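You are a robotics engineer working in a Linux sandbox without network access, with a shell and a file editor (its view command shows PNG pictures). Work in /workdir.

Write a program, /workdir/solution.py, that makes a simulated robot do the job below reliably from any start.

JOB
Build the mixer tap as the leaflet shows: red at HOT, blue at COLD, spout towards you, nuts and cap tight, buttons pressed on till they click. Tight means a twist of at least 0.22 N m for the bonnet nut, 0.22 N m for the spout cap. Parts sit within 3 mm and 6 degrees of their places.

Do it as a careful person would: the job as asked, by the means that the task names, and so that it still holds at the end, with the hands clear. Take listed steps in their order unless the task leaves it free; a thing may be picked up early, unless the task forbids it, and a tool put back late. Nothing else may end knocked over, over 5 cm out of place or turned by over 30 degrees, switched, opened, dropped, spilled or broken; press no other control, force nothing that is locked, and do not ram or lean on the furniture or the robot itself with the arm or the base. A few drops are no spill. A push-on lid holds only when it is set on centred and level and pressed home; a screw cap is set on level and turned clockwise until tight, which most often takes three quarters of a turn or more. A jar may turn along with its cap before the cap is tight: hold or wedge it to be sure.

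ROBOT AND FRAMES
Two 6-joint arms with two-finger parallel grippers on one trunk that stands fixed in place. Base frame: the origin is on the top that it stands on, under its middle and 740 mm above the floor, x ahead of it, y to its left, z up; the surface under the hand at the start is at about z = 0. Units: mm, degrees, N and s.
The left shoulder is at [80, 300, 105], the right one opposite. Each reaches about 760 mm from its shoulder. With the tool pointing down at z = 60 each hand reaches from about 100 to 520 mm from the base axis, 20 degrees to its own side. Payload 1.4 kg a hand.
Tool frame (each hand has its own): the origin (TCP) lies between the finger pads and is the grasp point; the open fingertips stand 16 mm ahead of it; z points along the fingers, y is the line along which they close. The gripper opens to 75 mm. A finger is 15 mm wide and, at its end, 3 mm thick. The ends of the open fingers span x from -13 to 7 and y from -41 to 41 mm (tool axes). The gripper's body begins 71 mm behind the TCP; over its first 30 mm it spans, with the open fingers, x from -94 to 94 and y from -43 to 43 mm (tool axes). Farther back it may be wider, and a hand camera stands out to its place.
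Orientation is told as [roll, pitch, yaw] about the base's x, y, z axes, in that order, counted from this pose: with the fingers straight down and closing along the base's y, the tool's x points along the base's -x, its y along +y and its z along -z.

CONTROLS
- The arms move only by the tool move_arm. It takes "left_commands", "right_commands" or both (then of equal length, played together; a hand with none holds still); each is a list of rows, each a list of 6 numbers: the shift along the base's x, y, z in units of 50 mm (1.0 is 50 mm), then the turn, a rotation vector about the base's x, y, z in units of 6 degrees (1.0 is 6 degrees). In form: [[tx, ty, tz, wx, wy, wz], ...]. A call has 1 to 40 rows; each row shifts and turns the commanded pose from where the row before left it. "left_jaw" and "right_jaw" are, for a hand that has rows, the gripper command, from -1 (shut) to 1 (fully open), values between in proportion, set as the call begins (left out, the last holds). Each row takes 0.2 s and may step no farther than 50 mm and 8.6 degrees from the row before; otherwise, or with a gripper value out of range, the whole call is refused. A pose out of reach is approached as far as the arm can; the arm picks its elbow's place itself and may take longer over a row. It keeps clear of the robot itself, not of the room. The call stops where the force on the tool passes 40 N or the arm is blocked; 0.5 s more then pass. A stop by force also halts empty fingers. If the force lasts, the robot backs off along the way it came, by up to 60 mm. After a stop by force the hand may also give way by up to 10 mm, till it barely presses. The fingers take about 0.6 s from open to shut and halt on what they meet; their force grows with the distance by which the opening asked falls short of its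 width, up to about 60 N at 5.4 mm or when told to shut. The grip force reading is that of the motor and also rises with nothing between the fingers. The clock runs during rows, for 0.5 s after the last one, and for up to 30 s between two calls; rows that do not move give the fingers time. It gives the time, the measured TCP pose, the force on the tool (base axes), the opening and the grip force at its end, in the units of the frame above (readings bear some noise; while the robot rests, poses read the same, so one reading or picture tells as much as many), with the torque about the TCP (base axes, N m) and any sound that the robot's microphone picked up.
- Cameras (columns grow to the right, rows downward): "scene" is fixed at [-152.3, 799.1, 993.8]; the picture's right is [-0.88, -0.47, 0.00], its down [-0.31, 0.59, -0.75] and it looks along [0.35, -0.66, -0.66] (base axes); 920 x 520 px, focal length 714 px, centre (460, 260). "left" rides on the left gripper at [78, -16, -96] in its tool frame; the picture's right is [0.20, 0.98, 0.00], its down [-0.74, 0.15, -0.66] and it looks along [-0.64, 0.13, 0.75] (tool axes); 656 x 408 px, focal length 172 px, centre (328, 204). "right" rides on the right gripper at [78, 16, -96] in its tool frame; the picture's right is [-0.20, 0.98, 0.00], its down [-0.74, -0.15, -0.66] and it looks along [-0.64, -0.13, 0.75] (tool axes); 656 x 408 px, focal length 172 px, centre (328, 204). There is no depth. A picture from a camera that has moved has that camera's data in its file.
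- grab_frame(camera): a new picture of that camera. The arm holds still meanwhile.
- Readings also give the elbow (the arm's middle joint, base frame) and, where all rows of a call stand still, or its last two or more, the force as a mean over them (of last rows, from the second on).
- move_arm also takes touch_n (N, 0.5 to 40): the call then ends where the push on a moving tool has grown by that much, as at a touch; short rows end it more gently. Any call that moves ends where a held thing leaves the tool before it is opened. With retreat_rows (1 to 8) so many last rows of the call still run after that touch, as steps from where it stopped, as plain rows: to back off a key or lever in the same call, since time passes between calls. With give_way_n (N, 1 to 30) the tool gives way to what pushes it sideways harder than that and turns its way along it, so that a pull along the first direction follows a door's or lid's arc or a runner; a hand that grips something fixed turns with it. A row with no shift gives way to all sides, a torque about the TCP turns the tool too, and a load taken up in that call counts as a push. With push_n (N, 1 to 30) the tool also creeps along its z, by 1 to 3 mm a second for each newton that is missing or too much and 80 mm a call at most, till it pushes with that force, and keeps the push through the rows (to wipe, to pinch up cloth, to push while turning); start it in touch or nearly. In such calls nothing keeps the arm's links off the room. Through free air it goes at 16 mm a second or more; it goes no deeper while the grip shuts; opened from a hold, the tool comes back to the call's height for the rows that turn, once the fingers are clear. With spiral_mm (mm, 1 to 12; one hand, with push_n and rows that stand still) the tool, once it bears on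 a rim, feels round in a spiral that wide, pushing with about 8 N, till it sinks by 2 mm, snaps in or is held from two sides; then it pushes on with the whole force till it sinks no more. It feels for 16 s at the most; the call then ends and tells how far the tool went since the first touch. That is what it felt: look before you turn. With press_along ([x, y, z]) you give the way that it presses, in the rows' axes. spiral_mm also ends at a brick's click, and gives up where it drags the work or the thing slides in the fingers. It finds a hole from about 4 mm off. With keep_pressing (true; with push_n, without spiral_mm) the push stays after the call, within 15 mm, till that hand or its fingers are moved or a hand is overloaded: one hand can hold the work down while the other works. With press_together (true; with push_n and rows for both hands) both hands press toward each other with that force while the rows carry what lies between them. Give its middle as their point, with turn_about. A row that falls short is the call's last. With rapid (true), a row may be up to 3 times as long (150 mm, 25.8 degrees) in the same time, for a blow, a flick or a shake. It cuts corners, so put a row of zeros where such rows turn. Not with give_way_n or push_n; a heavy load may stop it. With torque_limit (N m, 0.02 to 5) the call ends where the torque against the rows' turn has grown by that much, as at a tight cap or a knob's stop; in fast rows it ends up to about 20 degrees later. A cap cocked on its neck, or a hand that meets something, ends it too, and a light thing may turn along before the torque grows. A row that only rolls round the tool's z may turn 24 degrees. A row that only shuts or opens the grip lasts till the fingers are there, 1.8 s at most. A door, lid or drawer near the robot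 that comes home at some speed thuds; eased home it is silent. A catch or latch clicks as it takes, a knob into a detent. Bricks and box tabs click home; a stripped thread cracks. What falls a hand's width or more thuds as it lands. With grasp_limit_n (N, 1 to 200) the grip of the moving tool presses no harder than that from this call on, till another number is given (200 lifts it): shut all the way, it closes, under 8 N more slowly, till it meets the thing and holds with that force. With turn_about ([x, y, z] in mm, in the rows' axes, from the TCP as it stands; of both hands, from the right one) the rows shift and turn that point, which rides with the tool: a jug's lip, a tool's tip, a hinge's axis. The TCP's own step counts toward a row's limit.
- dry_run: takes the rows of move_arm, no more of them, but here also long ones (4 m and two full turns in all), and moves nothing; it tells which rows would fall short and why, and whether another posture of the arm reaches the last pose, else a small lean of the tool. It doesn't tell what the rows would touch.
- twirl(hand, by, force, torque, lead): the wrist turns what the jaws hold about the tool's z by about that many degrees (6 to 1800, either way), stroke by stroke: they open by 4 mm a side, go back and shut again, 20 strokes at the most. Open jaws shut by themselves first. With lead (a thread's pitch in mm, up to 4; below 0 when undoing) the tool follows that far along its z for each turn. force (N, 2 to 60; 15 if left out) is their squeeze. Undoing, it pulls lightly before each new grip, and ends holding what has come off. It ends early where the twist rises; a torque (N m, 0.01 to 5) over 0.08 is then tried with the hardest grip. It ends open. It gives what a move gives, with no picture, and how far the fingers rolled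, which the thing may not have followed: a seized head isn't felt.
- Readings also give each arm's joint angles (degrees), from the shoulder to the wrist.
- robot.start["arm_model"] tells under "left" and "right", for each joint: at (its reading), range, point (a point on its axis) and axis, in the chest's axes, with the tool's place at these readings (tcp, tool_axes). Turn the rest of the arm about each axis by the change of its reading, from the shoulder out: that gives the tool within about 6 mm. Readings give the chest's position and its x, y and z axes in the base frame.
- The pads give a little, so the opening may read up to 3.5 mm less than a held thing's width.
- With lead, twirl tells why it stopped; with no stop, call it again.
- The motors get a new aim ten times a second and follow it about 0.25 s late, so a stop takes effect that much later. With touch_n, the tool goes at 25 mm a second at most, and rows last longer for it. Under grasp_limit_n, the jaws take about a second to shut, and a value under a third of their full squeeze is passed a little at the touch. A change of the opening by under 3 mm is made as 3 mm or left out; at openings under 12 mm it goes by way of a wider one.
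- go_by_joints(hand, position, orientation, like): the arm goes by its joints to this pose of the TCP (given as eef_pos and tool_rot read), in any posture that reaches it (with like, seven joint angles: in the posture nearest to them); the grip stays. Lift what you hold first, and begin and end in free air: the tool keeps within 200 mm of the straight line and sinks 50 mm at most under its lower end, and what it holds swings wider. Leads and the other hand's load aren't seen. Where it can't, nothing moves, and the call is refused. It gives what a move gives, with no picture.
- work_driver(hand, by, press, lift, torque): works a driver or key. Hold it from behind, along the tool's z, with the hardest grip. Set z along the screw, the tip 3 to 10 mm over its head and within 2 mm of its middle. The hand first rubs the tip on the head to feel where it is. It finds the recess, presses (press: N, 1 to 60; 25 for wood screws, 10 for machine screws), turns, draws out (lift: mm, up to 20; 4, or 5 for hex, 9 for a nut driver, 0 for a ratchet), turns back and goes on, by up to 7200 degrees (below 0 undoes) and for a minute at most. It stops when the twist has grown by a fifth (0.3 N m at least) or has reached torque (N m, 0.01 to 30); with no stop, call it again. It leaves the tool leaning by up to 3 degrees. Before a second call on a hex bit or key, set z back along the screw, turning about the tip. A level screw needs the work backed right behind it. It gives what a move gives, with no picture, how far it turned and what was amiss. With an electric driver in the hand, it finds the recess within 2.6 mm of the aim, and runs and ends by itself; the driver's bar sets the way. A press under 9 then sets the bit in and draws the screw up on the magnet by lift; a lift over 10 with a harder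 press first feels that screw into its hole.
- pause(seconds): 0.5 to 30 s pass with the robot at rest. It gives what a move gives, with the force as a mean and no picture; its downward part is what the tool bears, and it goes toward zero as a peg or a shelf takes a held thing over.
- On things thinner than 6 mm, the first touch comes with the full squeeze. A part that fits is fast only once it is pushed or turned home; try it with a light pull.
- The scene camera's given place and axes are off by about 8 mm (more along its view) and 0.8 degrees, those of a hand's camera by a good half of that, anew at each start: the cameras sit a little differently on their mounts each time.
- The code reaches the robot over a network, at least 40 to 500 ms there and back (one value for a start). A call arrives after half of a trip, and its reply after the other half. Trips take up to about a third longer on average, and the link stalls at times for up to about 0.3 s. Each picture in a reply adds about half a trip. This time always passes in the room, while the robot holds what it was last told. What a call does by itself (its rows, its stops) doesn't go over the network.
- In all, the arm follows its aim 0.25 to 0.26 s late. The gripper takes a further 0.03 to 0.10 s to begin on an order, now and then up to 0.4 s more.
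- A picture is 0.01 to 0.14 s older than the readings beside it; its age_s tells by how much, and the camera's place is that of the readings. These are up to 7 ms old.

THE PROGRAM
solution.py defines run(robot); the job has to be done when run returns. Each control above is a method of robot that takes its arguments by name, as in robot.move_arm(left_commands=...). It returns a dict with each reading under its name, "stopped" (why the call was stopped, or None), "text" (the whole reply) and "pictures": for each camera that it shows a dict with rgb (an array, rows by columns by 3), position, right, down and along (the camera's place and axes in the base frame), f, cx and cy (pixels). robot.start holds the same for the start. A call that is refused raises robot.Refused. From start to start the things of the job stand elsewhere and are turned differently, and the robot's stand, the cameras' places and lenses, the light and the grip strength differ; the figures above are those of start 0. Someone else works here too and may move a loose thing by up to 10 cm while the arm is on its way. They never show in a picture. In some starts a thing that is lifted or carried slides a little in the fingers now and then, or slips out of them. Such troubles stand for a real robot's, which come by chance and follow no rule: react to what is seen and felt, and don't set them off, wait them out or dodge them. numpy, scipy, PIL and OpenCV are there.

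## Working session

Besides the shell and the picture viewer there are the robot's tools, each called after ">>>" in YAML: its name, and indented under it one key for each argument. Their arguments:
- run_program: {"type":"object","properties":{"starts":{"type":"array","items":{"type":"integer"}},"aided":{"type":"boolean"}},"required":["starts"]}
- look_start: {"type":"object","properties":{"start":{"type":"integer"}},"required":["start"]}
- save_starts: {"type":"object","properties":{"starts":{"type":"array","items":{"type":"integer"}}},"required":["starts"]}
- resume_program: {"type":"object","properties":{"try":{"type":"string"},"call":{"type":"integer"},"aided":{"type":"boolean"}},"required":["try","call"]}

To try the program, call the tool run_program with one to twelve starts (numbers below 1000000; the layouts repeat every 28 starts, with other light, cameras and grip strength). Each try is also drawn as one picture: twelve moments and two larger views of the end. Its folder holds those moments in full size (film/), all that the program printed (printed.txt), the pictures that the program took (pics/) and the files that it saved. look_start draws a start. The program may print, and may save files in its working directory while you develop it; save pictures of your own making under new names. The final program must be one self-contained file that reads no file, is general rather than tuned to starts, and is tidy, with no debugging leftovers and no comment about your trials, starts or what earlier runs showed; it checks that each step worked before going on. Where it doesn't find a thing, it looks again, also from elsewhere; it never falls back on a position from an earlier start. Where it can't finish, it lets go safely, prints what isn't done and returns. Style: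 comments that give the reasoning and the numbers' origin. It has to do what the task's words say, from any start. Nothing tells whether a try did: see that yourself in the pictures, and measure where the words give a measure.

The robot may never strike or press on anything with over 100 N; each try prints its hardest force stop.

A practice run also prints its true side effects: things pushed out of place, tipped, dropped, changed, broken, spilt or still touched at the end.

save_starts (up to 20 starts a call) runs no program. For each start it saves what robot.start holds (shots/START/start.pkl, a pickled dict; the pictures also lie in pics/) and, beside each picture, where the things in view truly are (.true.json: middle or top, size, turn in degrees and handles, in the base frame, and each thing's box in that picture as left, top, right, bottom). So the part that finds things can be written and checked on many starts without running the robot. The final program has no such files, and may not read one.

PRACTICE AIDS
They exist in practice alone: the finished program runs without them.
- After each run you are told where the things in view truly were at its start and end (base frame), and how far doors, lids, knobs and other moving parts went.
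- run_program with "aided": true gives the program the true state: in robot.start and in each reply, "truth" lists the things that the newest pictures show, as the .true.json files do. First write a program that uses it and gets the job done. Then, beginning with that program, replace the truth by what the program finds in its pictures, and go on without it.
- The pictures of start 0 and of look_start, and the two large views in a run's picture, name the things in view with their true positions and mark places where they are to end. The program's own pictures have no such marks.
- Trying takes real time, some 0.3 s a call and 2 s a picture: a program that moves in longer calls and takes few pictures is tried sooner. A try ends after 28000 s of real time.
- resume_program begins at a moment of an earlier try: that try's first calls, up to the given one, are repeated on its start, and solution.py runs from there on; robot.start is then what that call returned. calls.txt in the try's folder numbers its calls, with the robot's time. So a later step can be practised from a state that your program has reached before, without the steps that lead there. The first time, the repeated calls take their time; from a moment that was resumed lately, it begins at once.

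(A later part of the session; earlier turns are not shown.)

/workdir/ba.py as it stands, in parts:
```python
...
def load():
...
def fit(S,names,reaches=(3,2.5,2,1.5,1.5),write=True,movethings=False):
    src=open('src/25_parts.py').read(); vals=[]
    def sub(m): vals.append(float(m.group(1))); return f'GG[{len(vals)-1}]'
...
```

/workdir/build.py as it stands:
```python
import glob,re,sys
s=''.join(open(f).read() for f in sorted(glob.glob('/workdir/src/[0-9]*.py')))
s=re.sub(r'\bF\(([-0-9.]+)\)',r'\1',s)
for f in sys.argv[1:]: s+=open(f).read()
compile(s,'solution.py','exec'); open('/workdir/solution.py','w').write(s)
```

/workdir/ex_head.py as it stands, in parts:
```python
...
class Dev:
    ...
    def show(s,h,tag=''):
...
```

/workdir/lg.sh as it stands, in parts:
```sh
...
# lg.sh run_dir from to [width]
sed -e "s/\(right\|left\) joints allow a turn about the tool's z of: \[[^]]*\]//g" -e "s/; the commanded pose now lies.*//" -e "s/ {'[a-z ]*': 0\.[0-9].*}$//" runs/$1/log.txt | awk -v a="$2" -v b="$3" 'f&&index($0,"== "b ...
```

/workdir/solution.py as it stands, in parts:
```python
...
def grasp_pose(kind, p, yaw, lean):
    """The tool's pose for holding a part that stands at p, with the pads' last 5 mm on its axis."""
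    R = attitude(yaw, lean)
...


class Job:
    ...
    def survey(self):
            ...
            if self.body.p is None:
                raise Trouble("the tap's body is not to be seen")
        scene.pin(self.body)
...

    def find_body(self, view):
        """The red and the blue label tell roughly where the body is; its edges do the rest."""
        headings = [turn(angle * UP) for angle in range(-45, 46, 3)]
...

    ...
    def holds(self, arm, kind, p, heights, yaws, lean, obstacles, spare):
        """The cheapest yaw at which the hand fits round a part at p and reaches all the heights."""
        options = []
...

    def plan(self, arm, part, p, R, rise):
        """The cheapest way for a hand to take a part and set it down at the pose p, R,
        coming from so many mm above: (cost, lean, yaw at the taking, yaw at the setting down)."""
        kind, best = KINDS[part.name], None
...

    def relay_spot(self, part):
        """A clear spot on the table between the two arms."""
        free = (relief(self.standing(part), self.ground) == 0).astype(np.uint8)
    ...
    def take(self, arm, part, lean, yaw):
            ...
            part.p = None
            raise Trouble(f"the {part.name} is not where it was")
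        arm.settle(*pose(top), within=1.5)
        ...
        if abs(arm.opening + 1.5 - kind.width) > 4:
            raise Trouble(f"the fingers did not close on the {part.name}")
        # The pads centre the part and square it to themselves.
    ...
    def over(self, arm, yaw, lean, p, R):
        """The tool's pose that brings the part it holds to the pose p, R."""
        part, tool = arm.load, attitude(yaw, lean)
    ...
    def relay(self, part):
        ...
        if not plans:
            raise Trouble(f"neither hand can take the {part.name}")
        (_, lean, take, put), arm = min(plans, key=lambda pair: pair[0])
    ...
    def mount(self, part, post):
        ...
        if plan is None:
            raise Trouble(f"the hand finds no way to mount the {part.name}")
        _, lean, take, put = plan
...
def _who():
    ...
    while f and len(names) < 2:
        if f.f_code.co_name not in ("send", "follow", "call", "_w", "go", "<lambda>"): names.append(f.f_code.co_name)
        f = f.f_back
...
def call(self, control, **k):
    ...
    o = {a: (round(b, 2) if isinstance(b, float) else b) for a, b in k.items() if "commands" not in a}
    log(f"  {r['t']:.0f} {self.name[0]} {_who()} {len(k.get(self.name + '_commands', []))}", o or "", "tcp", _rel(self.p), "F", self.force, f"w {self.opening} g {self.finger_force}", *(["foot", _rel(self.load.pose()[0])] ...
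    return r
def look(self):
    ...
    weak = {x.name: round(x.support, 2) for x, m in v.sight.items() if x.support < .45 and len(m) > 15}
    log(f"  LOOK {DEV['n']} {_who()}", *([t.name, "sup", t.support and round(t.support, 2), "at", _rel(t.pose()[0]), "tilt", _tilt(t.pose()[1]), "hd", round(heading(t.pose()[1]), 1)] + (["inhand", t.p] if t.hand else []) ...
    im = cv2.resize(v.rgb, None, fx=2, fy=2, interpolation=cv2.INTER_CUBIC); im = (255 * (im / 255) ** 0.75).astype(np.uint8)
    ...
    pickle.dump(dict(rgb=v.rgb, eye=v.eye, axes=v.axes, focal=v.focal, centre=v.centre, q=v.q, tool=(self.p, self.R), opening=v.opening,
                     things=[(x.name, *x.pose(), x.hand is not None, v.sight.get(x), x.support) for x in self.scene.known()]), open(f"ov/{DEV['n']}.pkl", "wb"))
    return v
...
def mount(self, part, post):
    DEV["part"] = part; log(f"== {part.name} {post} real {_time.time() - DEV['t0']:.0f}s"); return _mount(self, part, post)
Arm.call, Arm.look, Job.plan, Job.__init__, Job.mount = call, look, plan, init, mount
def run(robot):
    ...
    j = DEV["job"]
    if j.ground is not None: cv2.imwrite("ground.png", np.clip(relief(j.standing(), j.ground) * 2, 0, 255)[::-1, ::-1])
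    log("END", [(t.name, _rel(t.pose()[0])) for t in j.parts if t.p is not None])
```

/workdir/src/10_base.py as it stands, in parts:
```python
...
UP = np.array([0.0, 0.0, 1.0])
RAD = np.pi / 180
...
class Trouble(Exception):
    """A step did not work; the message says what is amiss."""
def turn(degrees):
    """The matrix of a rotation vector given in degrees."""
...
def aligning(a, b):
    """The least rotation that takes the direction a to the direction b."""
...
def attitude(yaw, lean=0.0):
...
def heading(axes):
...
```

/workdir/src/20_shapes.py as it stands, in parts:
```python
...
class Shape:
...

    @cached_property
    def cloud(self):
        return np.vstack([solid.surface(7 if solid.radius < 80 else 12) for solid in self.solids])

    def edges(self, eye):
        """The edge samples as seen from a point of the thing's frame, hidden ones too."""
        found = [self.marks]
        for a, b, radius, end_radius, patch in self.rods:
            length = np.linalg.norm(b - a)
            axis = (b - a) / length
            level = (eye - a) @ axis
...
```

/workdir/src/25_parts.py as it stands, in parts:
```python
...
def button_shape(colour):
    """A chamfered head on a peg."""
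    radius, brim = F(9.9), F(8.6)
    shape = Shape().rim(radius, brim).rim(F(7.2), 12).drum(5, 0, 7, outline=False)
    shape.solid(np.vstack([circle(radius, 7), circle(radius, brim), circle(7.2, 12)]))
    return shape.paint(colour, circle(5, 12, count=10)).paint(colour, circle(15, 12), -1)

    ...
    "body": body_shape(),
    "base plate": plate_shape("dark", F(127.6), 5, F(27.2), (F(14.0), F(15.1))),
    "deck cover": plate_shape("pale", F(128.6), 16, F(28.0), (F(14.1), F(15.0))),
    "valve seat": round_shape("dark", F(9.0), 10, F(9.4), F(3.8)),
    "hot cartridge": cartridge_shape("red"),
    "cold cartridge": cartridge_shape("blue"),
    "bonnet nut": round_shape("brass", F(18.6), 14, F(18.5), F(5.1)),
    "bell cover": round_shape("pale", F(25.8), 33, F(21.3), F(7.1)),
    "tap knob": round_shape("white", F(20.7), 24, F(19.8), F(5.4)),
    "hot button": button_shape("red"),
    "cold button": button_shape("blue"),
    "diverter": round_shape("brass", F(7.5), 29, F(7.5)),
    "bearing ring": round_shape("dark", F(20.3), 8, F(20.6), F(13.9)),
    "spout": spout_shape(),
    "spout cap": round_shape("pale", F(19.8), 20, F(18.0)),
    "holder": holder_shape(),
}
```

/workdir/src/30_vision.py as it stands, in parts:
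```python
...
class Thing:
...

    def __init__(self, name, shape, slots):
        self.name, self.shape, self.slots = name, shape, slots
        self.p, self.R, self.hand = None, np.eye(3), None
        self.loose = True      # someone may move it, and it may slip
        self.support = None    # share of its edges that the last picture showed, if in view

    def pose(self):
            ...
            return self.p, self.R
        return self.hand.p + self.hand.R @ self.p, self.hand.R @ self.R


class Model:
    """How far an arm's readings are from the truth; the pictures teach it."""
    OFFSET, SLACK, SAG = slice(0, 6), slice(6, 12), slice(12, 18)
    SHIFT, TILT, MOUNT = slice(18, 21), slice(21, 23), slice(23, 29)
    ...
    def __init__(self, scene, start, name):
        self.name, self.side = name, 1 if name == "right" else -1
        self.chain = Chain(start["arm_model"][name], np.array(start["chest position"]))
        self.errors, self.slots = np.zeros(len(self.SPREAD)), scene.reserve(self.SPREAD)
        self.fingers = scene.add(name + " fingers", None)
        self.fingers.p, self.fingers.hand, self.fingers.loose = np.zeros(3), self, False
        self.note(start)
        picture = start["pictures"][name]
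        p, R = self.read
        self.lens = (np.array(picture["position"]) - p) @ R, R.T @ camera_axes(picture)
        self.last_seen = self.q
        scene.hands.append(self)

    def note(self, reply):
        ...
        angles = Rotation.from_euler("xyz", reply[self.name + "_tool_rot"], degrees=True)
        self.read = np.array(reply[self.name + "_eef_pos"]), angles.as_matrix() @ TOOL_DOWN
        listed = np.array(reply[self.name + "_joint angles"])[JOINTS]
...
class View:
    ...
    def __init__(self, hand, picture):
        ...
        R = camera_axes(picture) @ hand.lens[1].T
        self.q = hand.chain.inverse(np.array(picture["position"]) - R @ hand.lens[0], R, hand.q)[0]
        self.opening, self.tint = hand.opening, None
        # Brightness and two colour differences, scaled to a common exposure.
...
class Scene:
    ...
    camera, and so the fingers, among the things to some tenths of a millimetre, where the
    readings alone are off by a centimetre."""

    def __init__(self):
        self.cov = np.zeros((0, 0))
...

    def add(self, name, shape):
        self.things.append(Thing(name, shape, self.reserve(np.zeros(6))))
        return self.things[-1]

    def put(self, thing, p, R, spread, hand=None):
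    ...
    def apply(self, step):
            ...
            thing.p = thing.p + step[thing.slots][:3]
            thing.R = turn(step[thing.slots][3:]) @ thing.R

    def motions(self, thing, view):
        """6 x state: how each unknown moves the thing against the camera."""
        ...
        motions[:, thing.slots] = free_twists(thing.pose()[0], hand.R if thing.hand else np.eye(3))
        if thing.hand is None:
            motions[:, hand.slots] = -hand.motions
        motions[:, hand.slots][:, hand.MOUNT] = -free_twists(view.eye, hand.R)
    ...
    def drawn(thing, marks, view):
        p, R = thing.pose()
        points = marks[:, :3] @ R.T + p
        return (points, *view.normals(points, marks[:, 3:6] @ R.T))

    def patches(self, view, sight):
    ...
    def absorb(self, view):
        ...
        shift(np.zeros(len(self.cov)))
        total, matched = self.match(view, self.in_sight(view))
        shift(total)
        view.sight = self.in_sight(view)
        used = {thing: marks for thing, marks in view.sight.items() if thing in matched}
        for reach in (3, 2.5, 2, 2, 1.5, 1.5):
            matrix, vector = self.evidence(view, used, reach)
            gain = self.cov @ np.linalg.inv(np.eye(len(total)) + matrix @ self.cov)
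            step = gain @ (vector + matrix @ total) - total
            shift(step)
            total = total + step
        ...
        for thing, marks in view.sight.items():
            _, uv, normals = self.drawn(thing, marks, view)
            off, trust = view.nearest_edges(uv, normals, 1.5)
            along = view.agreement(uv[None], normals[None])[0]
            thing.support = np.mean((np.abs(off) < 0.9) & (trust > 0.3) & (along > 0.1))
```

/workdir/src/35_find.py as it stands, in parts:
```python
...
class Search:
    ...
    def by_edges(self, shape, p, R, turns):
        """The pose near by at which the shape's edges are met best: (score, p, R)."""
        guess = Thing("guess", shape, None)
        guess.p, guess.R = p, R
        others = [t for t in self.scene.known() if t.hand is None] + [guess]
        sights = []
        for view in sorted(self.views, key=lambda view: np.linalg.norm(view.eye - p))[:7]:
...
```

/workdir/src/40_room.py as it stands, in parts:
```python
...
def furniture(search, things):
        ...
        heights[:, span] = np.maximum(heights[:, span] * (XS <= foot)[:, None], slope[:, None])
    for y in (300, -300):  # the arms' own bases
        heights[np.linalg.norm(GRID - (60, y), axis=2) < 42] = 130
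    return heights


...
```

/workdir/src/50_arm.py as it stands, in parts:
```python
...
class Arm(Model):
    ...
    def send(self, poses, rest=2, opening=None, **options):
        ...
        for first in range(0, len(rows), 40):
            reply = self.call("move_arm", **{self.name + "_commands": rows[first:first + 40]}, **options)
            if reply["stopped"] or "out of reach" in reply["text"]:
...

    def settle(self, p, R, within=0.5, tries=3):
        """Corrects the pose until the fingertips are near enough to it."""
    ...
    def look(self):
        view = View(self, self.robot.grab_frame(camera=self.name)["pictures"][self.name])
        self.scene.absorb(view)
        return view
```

View /workdir/v/a.png

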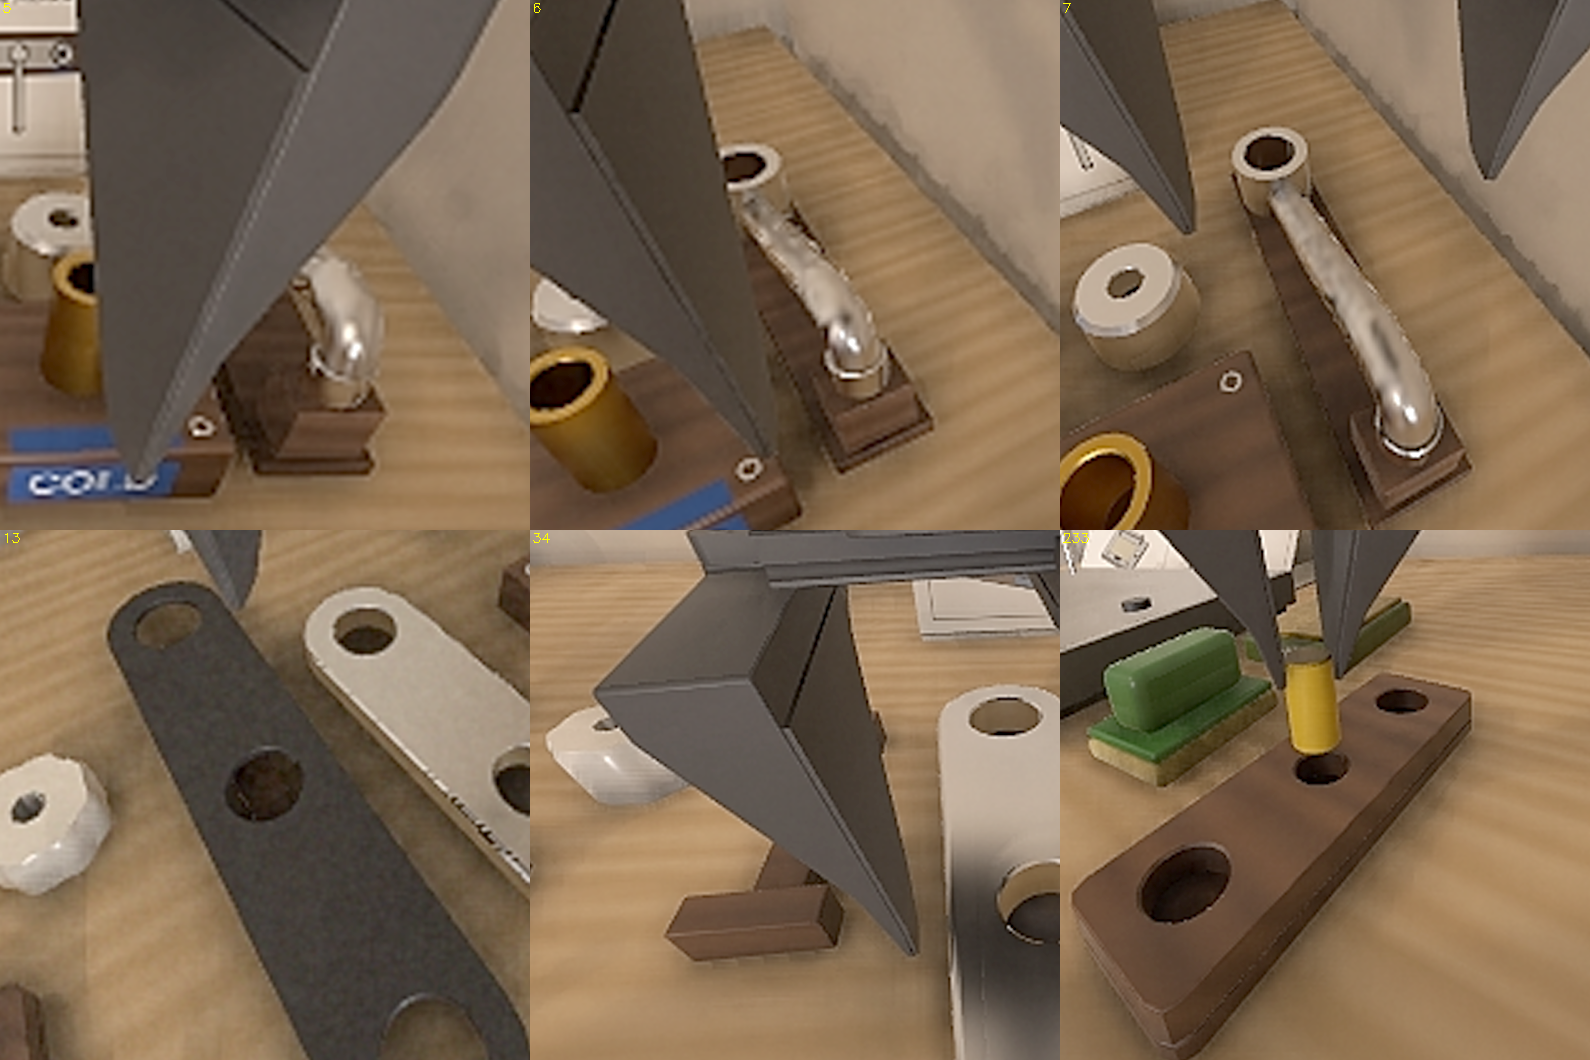

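```bash
cd /workdir && python3 - <<'E'
import re
def sub(f,a,b,n=1):
    s=open(f).read(); assert s.count(a)>=1,(f,a); open(f,'w').write(s.replace(a,b) if n==0 else s.replace(a,b,n))
v='src/30_vision.py'
sub(v,'''    def __init__(self, name, shape, slots):
        self.name, self.shape, self.slots = name, shape, slots
        self.p, self.R, self.hand = None, np.eye(3), None
        self.loose = True      # someone may move it, and it may slip
        self.support = None    # share of its edges that the last picture showed, if in view
''','''    def __init__(self, name, shape, p=None, R=np.eye(3)):
        self.name, self.shape, self.p, self.R, self.hand = name, shape, p, R, None
        self.slots = self.swell_slot = None  # where the scene keeps its uncertainty
        self.swell = 0.0       # share by which light and blur make it look larger than it is
        self.loose = True      # someone may move it, and it may slip
        self.support = None    # share of its edges that the last picture showed, if in view
        self.firm = 1.0        # the same in the first picture since it last shifted in the hand
''')
sub(v,'''        return self.hand.p + self.hand.R @ self.p, self.hand.R @ self.R
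''','''        return self.hand.p + self.hand.R @ self.p, self.hand.R @ self.R

    def middle(self):
        p, R = self.pose()
        return p + R @ self.shape.middle
''')
sub(v,'''        self.fingers = scene.add(name + " fingers", None)
''','''        self.fingers = scene.add(name + " fingers", hand_shape(self.side, 75), swell=0)
''')
sub(v,'''        self.note(start)
        picture = start["pictures"][name]
        p, R = self.read
        self.lens = (np.array(picture["position"]) - p) @ R, R.T @ camera_axes(picture)
        self.last_seen = self.q
''','''        # The position readings have a bias that the cameras' places have not.
        self.bias = np.zeros(3)
        self.note(start)
        picture, (p, R) = start["pictures"][name], self.read
        self.lens = np.array([78.3, 16.3 * self.side, -96]), R.T @ camera_axes(picture)
        self.bias = np.array(picture["position"]) - R @ self.lens[0] - p
        self.note(start)
        self.last_seen = self.q
''')
sub(v,'''self.read = np.array(reply[self.name + "_eef_pos"]), angles''','''self.read = np.array(reply[self.name + "_eef_pos"]) + self.bias, angles''')
sub(v,'''        self.q = hand.chain.inverse(np.array(picture["position"]) - R @ hand.lens[0], R, hand.q)[0]
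''','''        self.tcp = np.array(picture["position"]) - R @ hand.lens[0]
        self.q = hand.chain.inverse(self.tcp, R, hand.q)[0]
''')
sub(v,'''    def add(self, name, shape):
        self.things.append(Thing(name, shape, self.reserve(np.zeros(6))))
        return self.things[-1]
''','''    def add(self, name, shape, swell=0.5):
        """A thing whose place isn't known yet; its edges may seem so many mm too far out."""
        thing = Thing(name, shape)
        thing.slots = self.reserve(np.zeros(6))
        thing.swell_slot = self.reserve([swell / shape.size]).start
        self.things.append(thing)
        return thing
''')
sub(v,'''            thing.R = turn(step[thing.slots][3:]) @ thing.R
''','''            thing.R = turn(step[thing.slots][3:]) @ thing.R
            thing.swell += step[thing.swell_slot]
''')
sub(v,'''        if thing.hand is None:
            motions[:, hand.slots]''','''        motions[:3, thing.swell_slot] = view.eye - thing.middle()  # larger looks like nearer
        if thing.hand is None:
            motions[:, hand.slots]''')
sub(v,'''        points = marks[:, :3] @ R.T + p
        return (points, *view.normals(points, marks[:, 3:6] @ R.T))
''','''        points = marks[:, :3] @ R.T + p + thing.swell * (view.eye - thing.middle())
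        return (points, *view.normals(points, marks[:, 3:6] @ R.T))

    def support(self, thing, marks, view):
        """The share of a thing's edge samples that have an edge of the picture under them."""
        _, uv, normals = self.drawn(thing, marks, view)
        off, trust = view.nearest_edges(uv, normals, 1.5)
        along = view.agreement(uv[None], normals[None])[0]
        return np.mean((np.abs(off) < 0.9) & (trust > 0.3) & (along > 0.1))
''')
sub(v,'''        total, matched = self.match(view, self.in_sight(view))
''','''        sight = self.in_sight(view)
        slid = [thing for thing, marks in sight.items() if thing.hand and thing.loose
                and self.support(thing, marks, view) < 0.8 * thing.firm]
        for thing in slid:
            self.loosen(thing.slots, self.SLIDE)
        total, matched = self.match(view, sight)
''')
sub(v,'''            _, uv, normals = self.drawn(thing, marks, view)
            off, trust = view.nearest_edges(uv, normals, 1.5)
            along = view.agreement(uv[None], normals[None])[0]
            thing.support = np.mean((np.abs(off) < 0.9) & (trust > 0.3) & (along > 0.1))
''','''            thing.support = self.support(thing, marks, view)
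        for thing in slid:
            thing.firm = max(thing.support or 0, 0.5)
''')
sub(v,'''    readings alone are off by a centimetre."""
''','''    readings alone are off by a centimetre."""
    SLIDE = (1.5, 0.1, 2, 0.2, 3, 0.2)  # a held part can shift and turn only along the pads
''')
sub('src/20_shapes.py','''    @cached_property
    def cloud(self):''','''    @cached_property
    def middle(self):
        return self.marks[:, :3].mean(0)

    @cached_property
    def size(self):
        return np.linalg.norm(self.marks[:, :3] - self.middle, axis=1).mean()

    @cached_property
    def cloud(self):''')
sub('src/35_find.py','''        guess = Thing("guess", shape, None)
        guess.p, guess.R = p, R
        others = [t for t in self.scene.known() if t.hand is None] + [guess]
''','''        others = [t for t in self.scene.known() if t.hand is None] + [Thing("guess", shape, p, R)]
''')
sub('src/50_arm.py','''        self.scene.absorb(view)
        return view''','''        nudge = 0.4 * (view.tcp - self.read[0])  # each reading has its own noise, so only in part
        self.bias, self.read = self.bias + nudge, (self.read[0] + nudge, self.read[1])
        self.scene.absorb(view)
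        return view''')
p='src/25_parts.py'
sub(p,'''    """A chamfered head on a peg."""
    radius, brim = F(9.9), F(8.6)
    shape = Shape().rim(radius, brim).rim(F(7.2), 12).drum(5, 0, 7, outline=False)
    shape.solid(np.vstack([circle(radius, 7), circle(radius, brim), circle(7.2, 12)]))
''','''    """A chamfered cap."""
    radius, brim = F(9.9), F(8.6)
    shape = Shape().rim(radius, brim).rim(F(7.2), 12).rim(F(9.7), 0)
    shape.solid(np.vstack([circle(radius, 0), circle(radius, brim), circle(7.2, 12)]))
''')
s=open(p).read()
s=re.sub(r'def holder_shape\(\):.*?\n\n\n','',s,flags=re.S).replace('''    "holder": holder_shape(),
}
''','''}

# What some parts are laid out on, in the part's frame; it stays behind as an obstacle.
PROPS = {
    "base plate": Shape().box((-21, 21), (-58, 58), (-14, 0)),
    "spout": Shape().box((-172, 23), (-22, 22), (-8, 0)).box((-170, -136), (-19, 19), (0, 28)),
    **dict.fromkeys(("hot cartridge", "cold cartridge", "diverter"), Shape().drum(30, -6, 11)),
}
''').replace('round_shape("pale", F(19.8), 20, F(18.0))','round_shape("pale", F(19.8), 22, F(18.0))')
open(p,'w').write(s)
sub('src/40_room.py','''    for y in (300, -300):  # the arms' own bases
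        heights[np.linalg.norm(GRID - (60, y), axis=2) < 42] = 130
    return heights
''','''    for y in (300, -300):  # the arms' own bases
        heights[np.linalg.norm(GRID - (60, y), axis=2) < 42] = 130
    return relief([Thing("prop", PROPS[t.name], t.p, t.R) for t in things if t.name in PROPS], heights)
''')
E
cat > src/60_job.py <<'E'


# ---------------------------------------------------------------------------- the job

class Kind(NamedTuple):
    """How a kind of part is found, held and mounted; lengths in mm."""
    stands: float    # height of its foot as it is laid out
    width: float     # between the fingers
    tips: float      # height of the fingertips over its foot: low to hold it, high to let it in
    lean: float      # degrees that the hand may lean and still hold it well
    gates: tuple     # heights of its foot at which it meets a post or a stem
    lowest: float = 0       # and at which the fingers can take it no farther
    headings: tuple = (0,)  # to try in the search; a round part needs but one


STEM_TOP = 113
LONG, POINTED = tuple(range(0, 180, 4)), tuple(range(0, 360, 4))
KINDS = {  # in the order of the search: large and plain things first
    "base plate": Kind(14, 55, -3, 25, (MIDDLE_TOP, SIDE_TOP), 34.5, LONG),
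    "deck cover": Kind(0, 58, 4, 25, (MIDDLE_TOP, SIDE_TOP), 0, LONG),
    "spout": Kind(8, 41, 4, 30, (MIDDLE_TOP,), 0, POINTED),
    "bell cover": Kind(0, 51, 8, 25, (STEM_TOP, 80)),
    "tap knob": Kind(0, 43, 5, 35, (STEM_TOP,)),
    "spout cap": Kind(0, 40, 3, 20, (MIDDLE_TOP,), MIDDLE_TOP - 3),
    "bonnet nut": Kind(0, 39, 2.5, 15, (STEM_TOP - 10, SIDE_TOP), SIDE_TOP - 3),
    "bearing ring": Kind(0, 41, 1.5, 15, (MIDDLE_TOP,)),
    "hot cartridge": Kind(6, 10, 34, 35, (SIDE_TOP,)),
    "cold cartridge": Kind(6, 10, 34, 35, (SIDE_TOP,)),
    "diverter": Kind(6, 15, 16, 35, (MIDDLE_TOP,), 95),
    "hot button": Kind(0, 20, 2.5, 10, (STEM_TOP,)),
    "cold button": Kind(0, 20, 2.5, 10, (STEM_TOP,)),
    "valve seat": Kind(0, 19, 4.5, 10, (SIDE_TOP,), 70.7),
}
SCREWED = ("bonnet nut", "spout cap")

# The leaflet's steps: the part, its post and the height of its foot when it is home.
HOT, MIDDLE, COLD = PITCH, 0.0, -PITCH
LEAFLET = [("base plate", MIDDLE, BOARD), ("deck cover", MIDDLE, 35.3),
           ("valve seat", HOT, 38), ("valve seat", COLD, 38),
           ("hot cartridge", HOT, 48), ("cold cartridge", COLD, 48),
           ("bonnet nut", HOT, 65), ("bonnet nut", COLD, 65),
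           ("bell cover", HOT, 51), ("bell cover", COLD, 51),
           ("tap knob", HOT, 84), ("tap knob", COLD, 84),
           ("hot button", HOT, 108.5), ("cold button", COLD, 108.5),
           ("diverter", MIDDLE, 80.5), ("bearing ring", MIDDLE, 51), ("spout", MIDDLE, 59),
           ("bearing ring", MIDDLE, 92), ("spout cap", MIDDLE, 100)]

# Places (x, y, z), yaws and leans from which the hands' cameras cover the table, well above
# the tallest post; the last of each is where that hand waits while the other one works.
ROUNDS = {
    "right": [((330, -200, 155), 0, 5), ((330, -90, 155), 45, 8), ((400, -20, 150), 25, 25),
              ((220, -60, 150), 20, 0), ((190, -220, 150), 10, 0), ((210, -370, 150), -20, 0),
              ((340, -370, 150), -15, 5), ((450, -340, 150), -10, 20), ((430, -190, 155), 10, 20),
              ((230, -300, 160), 0, 3)],
    "left": [((470, 170, 140), -10, 20), ((330, 200, 140), 0, 5), ((300, 60, 140), -50, 10),
             ((200, 190, 140), -10, 0), ((210, 410, 165), 30, 3)],
}


def grasp_pose(kind, p, yaw, lean):
    """The tool's pose for holding a part that stands at p, with the pads' last 5 mm on its axis."""
    R = attitude(yaw, lean)
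    height = kind.tips + 5 * np.cos(lean * RAD) + 7 * np.sin(lean * RAD)  # a tip is 14 mm wide
    return p + height * UP - 11 * R[:, 2], R


class Job:
    def __init__(self, robot):
        self.scene = Scene()
        self.right, self.left = (Arm(robot, self.scene, name) for name in ("right", "left"))
        self.body = self.scene.add("body", SHAPES["body"], swell=0)
        self.body.loose = False
        self.parts = [self.scene.add(name, SHAPES[name]) for name, _, _ in LEAFLET]
        self.ground = None

    # ------------------------------------------------------------------------ looking round

    def standing(self, but=None):
        return [thing for thing in self.scene.known() if thing.hand is None and thing is not but]

    def obstacles(self, but=None, apart_from=None):
        return Obstacles(relief(self.standing(but), self.ground, apart_from))

    def around(self, part):
        """What the hand has to keep clear of as it takes a part; the spout's own tube counts."""
        return self.obstacles(None, part.p) if part.name == "spout" else self.obstacles(part)

    def survey(self):
        scene, views = self.scene, []
        for arm in (self.right, self.left):
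            arm.go(arm.line(np.r_[arm.p[:2] - (15, 0), 150], attitude(0, 8), 30), rest=0)
            for place, yaw, lean in ROUNDS[arm.name]:
                arm.go(arm.line(np.array(place, float), attitude(yaw, lean), 35), rest=3)
                views.append(arm.look())
                if self.body.p is None:
                    self.find_body(views[-1])
            if self.body.p is None:
                raise Trouble("the tap's body is not to be seen")
        scene.pin(self.body)
        for _ in range(2):  # each part that is found places the cameras better for the rest
            for view in views:
                scene.absorb(view)
            search = Search(scene, views)
            for name in KINDS:
                for part in self.parts:
                    if part.name == name and part.p is None:
                        self.find(part, search, (KINDS[name].stands,))
        for arm in (self.right, self.left):
            arm.note(arm.reply)
        self.ground = furniture(search, self.standing())

    def find_body(self, view):
        """The red and the blue label tell roughly where the body is; its edges do the rest."""
        headings = [turn(angle * UP) for angle in range(-45, 46, 3)]
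        found = Search(self.scene, [view]).by_colour(self.body.shape, 0, headings, 1.0)
        if found and found[0][0] > 0.6:
            self.scene.put(self.body, *found[0][1:], (25, 25, 0, 0, 0, 6))
            self.scene.absorb(view)

    def find(self, part, search, heights):
        attitudes = [turn(angle * UP) for angle in KINDS[part.name].headings]
        taken = relief(self.standing(part))
        found = [guess for z in heights for guess in search.candidates(part.shape, z, attitudes, taken < z + 3)]
        found = [guess for guess in found if guess[0] > 0.45 and guess[1] > 0.33]
        if found:
            self.scene.put(part, *max(found, key=lambda guess: guess[0] * guess[1] ** 2)[2:], (2, 2, 0.2, 0, 0, 1))
        return part.p is not None

    def seek(self, part):
        """Looks for a part from several sides round where it was lost, then all over the table."""
        near = part.last_place
        arm = self.right if near[1] < 130 else self.left
        close = []
        for yaw, lean in ((0, 10), (50, 10), (-50, 10)):
            yaw += arm.bearing(near)
            out = near - arm.chain.points[0]
            back = max(0, np.linalg.norm(out[:2]) - 400) * turn(arm.bearing(near) * UP)[:, 0]
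            close.append((arm, np.r_[(near - back)[:2], 145], yaw, lean + 10))
        far = [(hand, np.array(place, float), yaw, lean) for hand in (self.right, self.left)
               for place, yaw, lean in ROUNDS[hand.name]]
        views = []
        for arm, place, yaw, lean in close + far:
            R = attitude(yaw, lean)
            if (arm.joints_for(place, R) is None
                    or self.obstacles().clearance(arm.cloud(75) @ R.T + place) < 5):
                continue
            self.travel(arm, place, R, 75)
            views.append(arm.look())
            if len(views) > 1 and self.find(part, Search(self.scene, views), {0, KINDS[part.name].stands}):
                for view in views:
                    self.scene.absorb(view)
                for hand in (self.right, self.left):
                    hand.note(hand.reply)
                return
        raise Trouble(f"the {part.name} is nowhere to be seen")

    def lose(self, part):
        part.last_place, part.p, part.hand, part.loose = part.pose()[0], None, None, True

    # ------------------------------------------------------------------------ planning

    def holds(self, arm, kind, p, heights, yaws, lean, obstacles, spare):
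        """The cheapest yaw at which the hand fits round a part at p and reaches all the heights."""
        options = []
        for yaw in yaws:
            at, R = grasp_pose(kind, p, yaw, lean)
            room = obstacles.clearance(hand_cloud(arm.side, min(75, kind.width + spare)) @ R.T + at)
            if room >= 0:
                options.append((60 / (room + 1.5) + abs(wrapped(yaw - arm.bearing(p))) / 20, yaw))
        for cost, yaw in sorted(options):
            at, R = grasp_pose(kind, p, yaw, lean)
            if all(arm.joints_for(at + up * UP, R, margin=3) is not None for up in heights):
                return cost, yaw
        return None

    def plan(self, arm, part, p, R, rise):
        """The cheapest way for a hand to take a part and set it down at the pose p, R,
        coming from so many mm above: (cost, lean, yaw at the taking, yaw at the setting down)."""
        kind, best = KINDS[part.name], None
        here, there = self.around(part), self.obstacles(part, p)
        for lean in range(0, int(kind.lean) + 1, 5):
            if best and best[0] < lean / 2:
                break
            if kind.headings == (0,):
                choices = [(range(-120, 151, 15), range(-120, 151, 15))]
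            else:
                turns = (90, -90) if kind.headings == LONG else range(-40, 41, 10)
                goals = (heading(R), heading(R) + 180) if kind.headings == LONG else (heading(R),)
                choices = [([heading(part.R) + by], [goal + by]) for by in turns for goal in goals]
            for takes, puts in choices:
                take = self.holds(arm, kind, part.p, (0, self.hover(part)), takes, lean, here, 10)
                put = take and self.holds(arm, kind, p, (0, rise), puts, lean, there, 8)
                if put and (best is None or take[0] + put[0] + lean / 2 < best[0]):
                    best = (take[0] + put[0] + lean / 2, lean, take[1], put[1])
        return best

    @staticmethod
    def hover(part):
        """How far above its grasp the hand has its fingertips clear of the part."""
        cloud = part.shape.cloud
        return cloud[np.linalg.norm(cloud[:, :2], axis=1) < 35, 2].max() - KINDS[part.name].tips + 8

    def relay_spot(self, part):
        """A clear spot on the table between the two arms."""
        free = (relief(self.standing(part), self.ground) == 0).astype(np.uint8)
        room = cv2.distanceTransform(free, cv2.DIST_L2, 5) * CELL
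        merit = np.minimum(room, 55) - 0.25 * np.linalg.norm(GRID - (240, 0), axis=2)
        return np.r_[GRID[np.unravel_index(merit.argmax(), merit.shape)], 0]

    # ------------------------------------------------------------------------ taking

    def travel(self, arm, p, R, opening=None):
        self.park(self.left if arm is self.right else self.right)
        arm.go(arm.route(p, R, self.obstacles(), opening), rest=2, opening=opening)

    def park(self, arm):
        place, yaw, lean = ROUNDS[arm.name][-1]
        if np.linalg.norm(arm.p - place) > 25:
            arm.go(arm.route(np.array(place, float), attitude(yaw, lean), self.obstacles()))

    def watch(self, arm):
        """Takes a picture, and gives up the place of any loose part near by that it doesn't show."""
        view = arm.look()
        gone = [thing for thing, marks in view.sight.items()
                if thing.loose and thing.hand is None and thing.support < 0.27
                and len(marks) > 20 and np.linalg.norm(thing.p - view.eye) < 300]
        for thing in gone:
            self.lose(thing)
        if gone:
            raise Trouble(f"the {gone[0].name} is not where it was")

    def take(self, arm, part, lean, yaw):
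        kind, scene = KINDS[part.name], self.scene
        yaw -= heading(part.R)

        def pose(up=0.0):
            return grasp_pose(kind, part.p + up * UP, yaw + heading(part.R), lean)

        top, room = self.hover(part), self.around(part)
        for spare in (22, 16, 10):
            opening = min(75, kind.width + spare)
            if room.clearance(hand_cloud(arm.side, opening) @ pose()[1].T + pose()[0]) >= 5:
                break
        self.travel(arm, *pose(top), opening)
        self.watch(arm)
        if (part.support or 0) < 0.35:
            self.lose(part)
            raise Trouble(f"the {part.name} is not where it was")
        arm.settle(*pose(top), within=spare / 4 - 1, tries=2)
        arm.go(arm.line(*pose(2.5), 10))
        self.watch(arm)
        arm.settle(*pose(), within=0.8)
        p, R = (part.p - arm.p) @ arm.R, arm.R.T @ part.R
        arm.send([], rest=5, opening=0, grasp_limit_n=200 if part.name == "spout" else 40)
        if abs(arm.opening + 1.5 - kind.width) > 4:
            arm.send([], rest=4, opening=opening)
            raise Trouble(f"the fingers did not close on the {part.name}")
        # The pads centre the part and square it to themselves.
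        R = aligning(R[:, 2], R[:, 2] * (1, 0, 1)) @ R
        if kind.headings == LONG:
            R = aligning(R[:, 0], np.array([0, np.sign(R[1, 0]), 0])) @ R
        scene.put(part, p * (1, 0, 1), R, (1, 0.4, 0.6, 0.5, 1.5, 0.7), arm)
        arm.load, part.firm = part, 0
        arm.go(arm.line(arm.p + 15 * UP, arm.R, 6), rest=1)
        arm.look()
        part.firm = max(part.support or 0, 0.5)

    def over(self, arm, yaw, lean, p, R):
        """The tool's pose that brings the part it holds to the pose p, R."""
        part, tool = arm.load, attitude(yaw, lean)
        tool = aligning(tool @ part.R[:, 2], UP) @ tool
        headings = KINDS[part.name].headings
        if headings != (0,):
            off = wrapped(heading(R) - heading(tool @ part.R))
            tool = turn(wrapped(2 * off) / 2 * UP) @ tool
        return p - tool @ part.p, tool

    def let_go(self, arm):
        part = arm.load
        p, R = part.pose()
        arm.load = None
        arm.send([], rest=4, opening=min(75, KINDS[part.name].width + 10))
        self.scene.put(part, p, R, (1, 1, 2, 1, 1, 1))

    def withdraw(self, arm, part):
        tips = (arm.p + 16 * arm.R[:, 2])[2]
        up = max(8, part.p[2] + KINDS[part.name].tips + self.hover(part) + 2 - tips)
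        arm.go(arm.line(arm.p + up * UP, arm.R, 10))

    def set_down(self, arm, spot, yaw, lean):
        part = arm.load
        R = part.pose()[1]
        self.travel(arm, *self.over(arm, yaw, lean, spot + 12 * UP, R))
        arm.look()
        arm.touch(*self.over(arm, yaw, lean, spot - 4 * UP, R), 6)
        self.let_go(arm)
        self.scene.put(part, part.p * (1, 1, 0), turn(heading(part.R) * UP), (2, 2, 0.2, 0, 0, 1))
        self.withdraw(arm, part)
        self.watch(arm)

    def relay(self, part):
        spot = self.relay_spot(part)
        plans = [(self.plan(arm, part, spot, part.R, 15), arm) for arm in (self.left, self.right)]
        plans = [(plan, arm) for plan, arm in plans if plan]
        if not plans:
            raise Trouble(f"neither hand can take the {part.name}")
        (_, lean, take, put), arm = min(plans, key=lambda pair: pair[0])
        self.take(arm, part, lean, take)
        self.set_down(arm, spot, put, lean)

    # ------------------------------------------------------------------------ mounting

    def insert(self, axis, depth, yaw, lean):
        """Threads the part in the right hand on to its post and takes it down to a height."""
        arm = self.right
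        part, gates = arm.load, KINDS[arm.load.name].gates

        def pose(z):
            return self.over(arm, yaw, lean, axis + z * UP, self.body.R)

        def foot():
            return part.pose()[0] - axis

        def align(z):
            for _ in range(3):
                arm.look()
                if np.linalg.norm(foot()[:2]) < 0.5 and foot()[2] < z + 6:
                    break
                arm.settle(*pose(z), within=0.4, tries=2)

        self.travel(arm, *pose(max(gates[0], STEM_TOP * (part.name == "bonnet nut")) + 9))
        for gate in gates:
            goal = max(gate - 7, depth - 4 * (depth != KINDS[part.name].lowest or part.name in SCREWED))
            if foot()[2] > gate + 15:
                if gate == gates[0]:
                    align(foot()[2] - 3)
                arm.touch(*pose(gate + 5), 10)
            for attempt in range(4):
                align(gate + 3)
                arm.touch(*pose(goal), 8)
                arm.look()
                if foot()[2] > gate - 2 and attempt != 0:
                    arm.feel_in()
                    arm.look()
                if foot()[2] < gate - 2:
                    break
                arm.go(arm.line(*pose(gate + 4), 4))
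            else:
                raise Trouble(f"the {part.name} does not go on its post")
        if foot()[2] > depth + 1:
            arm.touch(*pose(depth - 5 * (depth != KINDS[part.name].lowest)), 12)
            arm.look()
        if foot()[2] > depth + 2.5:
            raise Trouble(f"the {part.name} sticks on its post")

    def tighten(self, part, axis, home):
        arm, kind = self.right, KINDS[part.name]
        for _ in range(8):
            arm.look()
            arm.settle(*grasp_pose(kind, axis + (part.p[2] + 1.5) * UP, heading(arm.R), 0), within=0.8)
            reply = arm.call("twirl", hand=arm.name, by=360, force=25, torque=0.35, lead=2)
            arm.order, arm.in_step = arm.read, False
            self.scene.put(part, axis + max(home, part.p[2] - 2) * UP, np.eye(3), (0.5, 0.5, 1.5, 0.5, 0.5, 0))
            if "torque asked" in reply["text"]:
                return
        raise Trouble(f"the {part.name} does not get tight")

    def press(self, part):
        """Presses a button on with the shut fingertips."""
        arm = self.right
        R = attitude(heading(arm.R), 5)
        arm.send([], rest=5, opening=0, grasp_limit_n=15)
        arm.look()
        arm.settle(part.p + 15 * UP - 16 * R[:, 2], R)
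        for force in (20, 30):
            arm.touch(part.p + 7 * UP - 16 * R[:, 2], R, 4)
            reply = arm.call("move_arm", right_commands=[[0] * 6] * 8, push_n=force)
            arm.order, arm.in_step = arm.read, False
            arm.go(arm.line(arm.p + 12 * UP, R, 4))
            if "click" in reply["text"]:
                break
        arm.send([], rest=4, opening=50)

    def mount(self, part, post, home):
        kind, arm, body = KINDS[part.name], self.right, self.body
        axis, depth = body.p + body.R @ (0, post, 0), max(home, kind.lowest)
        goal = axis + depth * UP, body.R, max(kind.gates[0], STEM_TOP * (part.name == "bonnet nut")) + 9 - depth
        plan = self.plan(arm, part, *goal)
        if plan is None:
            self.relay(part)
            plan = self.plan(arm, part, *goal)
        if plan is None:
            raise Trouble(f"the hand finds no way to mount the {part.name}")
        _, lean, take, put = plan
        self.take(arm, part, lean, take)
        self.insert(axis, depth, put, lean)
        self.let_go(arm)
        part.loose = False
        if part.name in SCREWED:
            self.tighten(part, axis, home)
        elif depth > home:
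            self.scene.put(part, axis + home * UP, turn(heading(part.R) * UP), (1, 1, 3, 1, 1, 1))
        self.withdraw(arm, part)
        if "button" in part.name:
            self.press(part)
        arm.look()

    def recover(self):
        """Brings both hands back to a known state after a trouble."""
        for arm in (self.right, self.left):
            part = arm.load
            if part and arm.finger_force < 3:
                arm.load = None
                self.lose(part)
            elif part:
                self.set_down(arm, self.relay_spot(part), heading(arm.R), 0)

    def do(self, part, post, home):
        for _ in range(5):
            try:
                self.recover()
                for other in self.parts:
                    if other.p is None:
                        self.seek(other)
                return self.mount(part, post, home)
            except Trouble as trouble:
                print(f"Trouble: {trouble}.")
        raise Trouble(f"the {part.name} could not be mounted")

    def build(self):
        self.survey()
        for part, (_, post, home) in zip(self.parts, LEAFLET):
            self.do(part, post, home)
        self.park(self.right)


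def run(robot):
    Job(robot).build()
E
python3 - <<'E'
def sub(f,a,b,n=1):
    s=open(f).read(); assert s.count(a)>=1,(f,a); open(f,'w').write(s.replace(a,b,n))
sub('/workdir/src/50_arm.py','''    def settle(self''','''    def touch(self, p, R, force):
        """Goes slowly towards a pose until the push on the tool has grown by so many N."""
        stopped = self.follow(self.line(p, R, min(5, np.linalg.norm(p - self.p) / 4 + 0.5)), touch_n=force)
        return stopped is not None

    def feel_in(self):
        """Feels for the hole in a small spiral while pressing straight down."""
        self.call("move_arm", **{self.name + "_commands": [[0] * 6] * 3},
                  push_n=10, spiral_mm=3, press_along=[0, 0, -1])
        self.order, self.in_step = self.read, False

    def settle(self''')
sub('/workdir/src/30_vision.py','''        self.loose = True ''','''        self.last_place = np.array([300.0, -100.0, 0.0])
        self.loose = True ''')
E
cat > hook.py <<'E'


# ---- development hook (not part of the final program)
import pickle, time as _time, sys as _sys, traceback as _tb, os as _os, json as _json
F_LOG = open("log.txt", "w", buffering=1)
np.set_printoptions(suppress=True, precision=1, linewidth=200, legacy="1.25")
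def log(*a): print(*a, file=F_LOG)
_print = print
def print(*a): log("!!", *a); _print(*a)
DEV = dict(job=None, n=0, calls=0, part=None, t0=_time.time(), start=None)
_os.makedirs("ov", exist_ok=True)
def _who():
    f = _sys._getframe(2); names = []
    while f and len(names) < 2:
        if f.f_code.co_name not in ("send", "follow", "call", "_w", "go", "<lambda>", "watch", "_f"): names.append(f.f_code.co_name)
        f = f.f_back
    return "/".join(names[::-1])
def _rel(p):
    j = DEV["job"]
    return (p - j.body.p) @ j.body.R if j and j.body.p is not None else p
def _tilt(R): return np.array([R[0, 2], R[1, 2]]) / RAD
_call, _look, _plan, _init, _do, _run, _cand, _survey = Arm.call, Arm.look, Job.plan, Job.__init__, Job.do, run, Search.candidates, Job.survey
def call(self, control, **k):
    DEV["calls"] += 1
    r = _call(self, control, **k)
    extra = [l.split("; the commanded")[0].replace("the force on the tool changed by as much as was asked", "TOUCH") for l in r["text"].split("\n") if not l.startswith(("left_", "right_", "t:", "chest", "right joints", "left joints"))]
    o = {a: (round(b, 2) if isinstance(b, float) else b) for a, b in k.items() if "commands" not in a}
    log(f"  {r['t']:.0f} #{DEV['calls']} {self.name[0]} {_who()} {len(k.get(self.name + '_commands', []))}", o or "", "tcp", _rel(self.p), "F", self.force, f"w {self.opening} g {self.finger_force}", *(["foot", _rel(self.load.pose()[0])] if self.load else []), *[e[:330] for e in extra])
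    return r
def look(self):
    DEV["calls"] += 1
    v = _look(self); DEV["n"] += 1; t = self.load or DEV["part"]
    weak = {x.name: round(x.support, 2) for x, m in v.sight.items() if x.support < .4 and len(m) > 20 and np.linalg.norm(x.pose()[0] - v.eye) < 300}
    log(f"  LOOK {DEV['n']} {_who()}", *([t.name, "sup", t.support and round(t.support, 2), "at", _rel(t.pose()[0]), "tilt", _tilt(t.pose()[1]), "hd", round(heading(t.pose()[1]), 1), f"sw {t.swell * t.shape.size:.2f}"] + (["inhand", t.p, round(np.arctan2(t.R[0, 2], -t.R[2, 2]) / RAD, 1)] if t.hand else []) if t is not None and t.p is not None else []), weak or "")
    pickle.dump(dict(rgb=v.rgb, eye=v.eye, axes=v.axes, focal=v.focal, centre=v.centre, q=v.q, tool=(self.p, self.R), opening=v.opening, hand=self.name,
                     things=[(x.name, *x.pose(), x.hand is not None, v.sight.get(x), x.support, x.swell) for x in self.scene.known()]), open(f"ov/{DEV['n']}.pkl", "wb"))
    return v
def plan(self, arm, part, *a, **k):
    r = _plan(self, arm, part, *a, **k); log("  PLAN", arm.name, part.name, part.p, r and np.array(r[:4], float)); return r
def cand(self, shape, z, *a):
    r = _cand(self, shape, z, *a)
    log("  CAND", [k for k, s in SHAPES.items() if s is shape], z, len(self.views), [(round(float(c[0]), 2), round(float(c[1]), 2), c[2][:2].round().tolist()) for c in r[:3]]); return r
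def init(self, robot):
    _init(self, robot); DEV["job"] = self; DEV["start"] = robot.start
_TK = ("p", "R", "swell", "loose", "firm", "last_place"); _AK = ("errors", "last_seen", "order", "in_step", "bias", "reply", "q", "read")
def _save(j, k):
    pickle.dump(dict(start=DEV["start"], cov=j.scene.cov, ground=j.ground, k=k, calls=DEV["calls"], things=[{a: getattr(t, a) for a in _TK} for t in j.scene.things],
                     arms=[{a: getattr(h, a) for a in _AK} for h in (j.right, j.left)]), open(f"state{k}.pkl", "wb"))
def _restore(robot, path):
    s = pickle.load(open(path, "rb"))
    class R: start = s["start"]
    j = Job(R); j.scene.cov, j.ground = s["cov"], s["ground"]; DEV["calls"] = s["calls"]
    for t, d in zip(j.scene.things, s["things"]): t.__dict__.update(d)
    for h, d in zip((j.right, j.left), s["arms"]): h.__dict__.update(d); h.robot = robot; h.note(h.reply)
    return j, s["k"]
def do(self, part, post, home):
    k = self.parts.index(part); _save(self, k)
    DEV["part"] = part; log(f"== {part.name} {post} step {k} call {DEV['calls']} real {_time.time() - DEV['t0']:.0f}s"); return _do(self, part, post, home)
Arm.call, Arm.look, Job.plan, Job.__init__, Job.do, Search.candidates = call, look, plan, init, do, cand
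def run(robot):
    try:
        if "arm_model" in robot.start and robot.start.get("t", 0) < 1: _run(robot)
        else:
            c = _json.load(open("/workdir/resume.json")); j, k = _restore(robot, f"/workdir/runs/{c['run']}/state{c['k']}.pkl")
            for i in range(k, c.get("to", len(LEAFLET))): j.do(j.parts[i], *LEAFLET[i][1:])
            j.park(j.right)
    except Exception: log(_tb.format_exc())
    j = DEV["job"]
    if j.ground is not None: cv2.imwrite("ground.png", np.clip(relief(j.standing(), j.ground) * 2, 0, 255).astype(np.uint8)[::-1, ::-1])
    log("END", f"real {_time.time() - DEV['t0']:.0f}s", [(t.name, _rel(t.pose()[0])) for t in j.parts if t.p is not None])
E
python3 build.py hook.py && cat t4.py | head -40
```

```text
from ba import *
ORDER=[('base plate',14,1,range(0,180,4)),('deck cover',0,1,range(0,180,4)),('spout',8,1,range(0,360,4)),('holder',0,1,range(0,180,6)),('bell cover',0,2,[0]),('tap knob',0,2,[0]),('spout cap',0,1,[0]),('bonnet nut',0,2,[0]),('bearing ring',0,2,[0]),('hot cartridge',6,1,[0]),('cold cartridge',6,1,[0]),('diverter',6,1,[0]),('hot button',0,1,[0]),('cold button',0,1,[0]),('valve seat',0,2,[0])]
def go(st):
    s,L=pickle.load(open(f'runs/007_start{st}/log.pkl','rb')); t0=time.time()
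    sc=Scene(); H={h:Model(sc,s,h) for h in('right','left')}; body=sc.add('body',SHAPES['body']); V=[]; area=np.ones(GRID.shape[:2])
    for i,l in enumerate(L):
        h=H[l['cam']]; h.note(l['r']); v=View(h,l['pic']); sc.absorb(v); V.append(v)
        if body.p is None:
            c=Search(sc,[v]).by_colour(body.shape,0,[rz(a) for a in range(-30,31,3)],area); print([round(a[0],2) for a in c],c[0][1],round(heading(c[0][2])))
            sc.put(body,*c[0][1:],(25,25,0,0,0,6)); sc.absorb(v)
    sc.pin(body); print(st,body.p,heading(body.R))
    for v in V: sc.absorb(v)
    T={(t['name'],tuple(t['centre'])):t for l in L for t in l['truth']}; se=Search(sc,V); off=body.p-[323,-190,0]; out=[]
    for n,z,k,yaws in ORDER:
        c=se.candidates(SHAPES[n],z,[rz(a) for a in yaws],area)
        tr=[truth_pose(t)[0] for t in T.values() if t['name']==n]
        out.append(n[:4]+n[-3:]+' '+' '.join(f'{a[0]:.2f}/{a[1]:.2f}'+(f'({min(np.linalg.norm((a[2]-body.p)@body.R+[323,-190,0]-t) for t in tr):.1f})' if tr and i<k else '') for i,a in enumerate(c[:k+1])))
        for a in c[:k]:
            sc.put(sc.add(n,SHAPES[n]),a[2],a[3],(1.5,1.5,0,0,0,1)); area=area*(np.linalg.norm(GRID-a[2][:2],axis=2)>(0 if n=='holder' else 20))
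    print(' | '.join(out),round(time.time()-t0,1))
    return sc,V,se
if __name__=='__main__':
  ims=[]; S=[]
  for st in (1,3,7,12,16,17):
    sc,V,se=go(st); l=list(se.looks('wood',0)); m=np.max([a*(b>.03) for a,b in l],0); n=sum((b>.03)*1 for a,b in l)
    ims.append((np.dstack([m,se.layer('wood',0),n==0])*255).astype(np.uint8)[::-1,::-1])
    for i,v in enumerate(V): sc.absorb(v); S.append(Snap(v,f'{st}/{i}'))
  fit(S,['spout cap'],(4,3,3,2,2))
  grid([np.hstack([crop(*a,size=170) for a in best(S,'spout cap',9,2)[i:i+3]]) for i in (0,3,6)][:3]+ims,3,'v/a.png')
```

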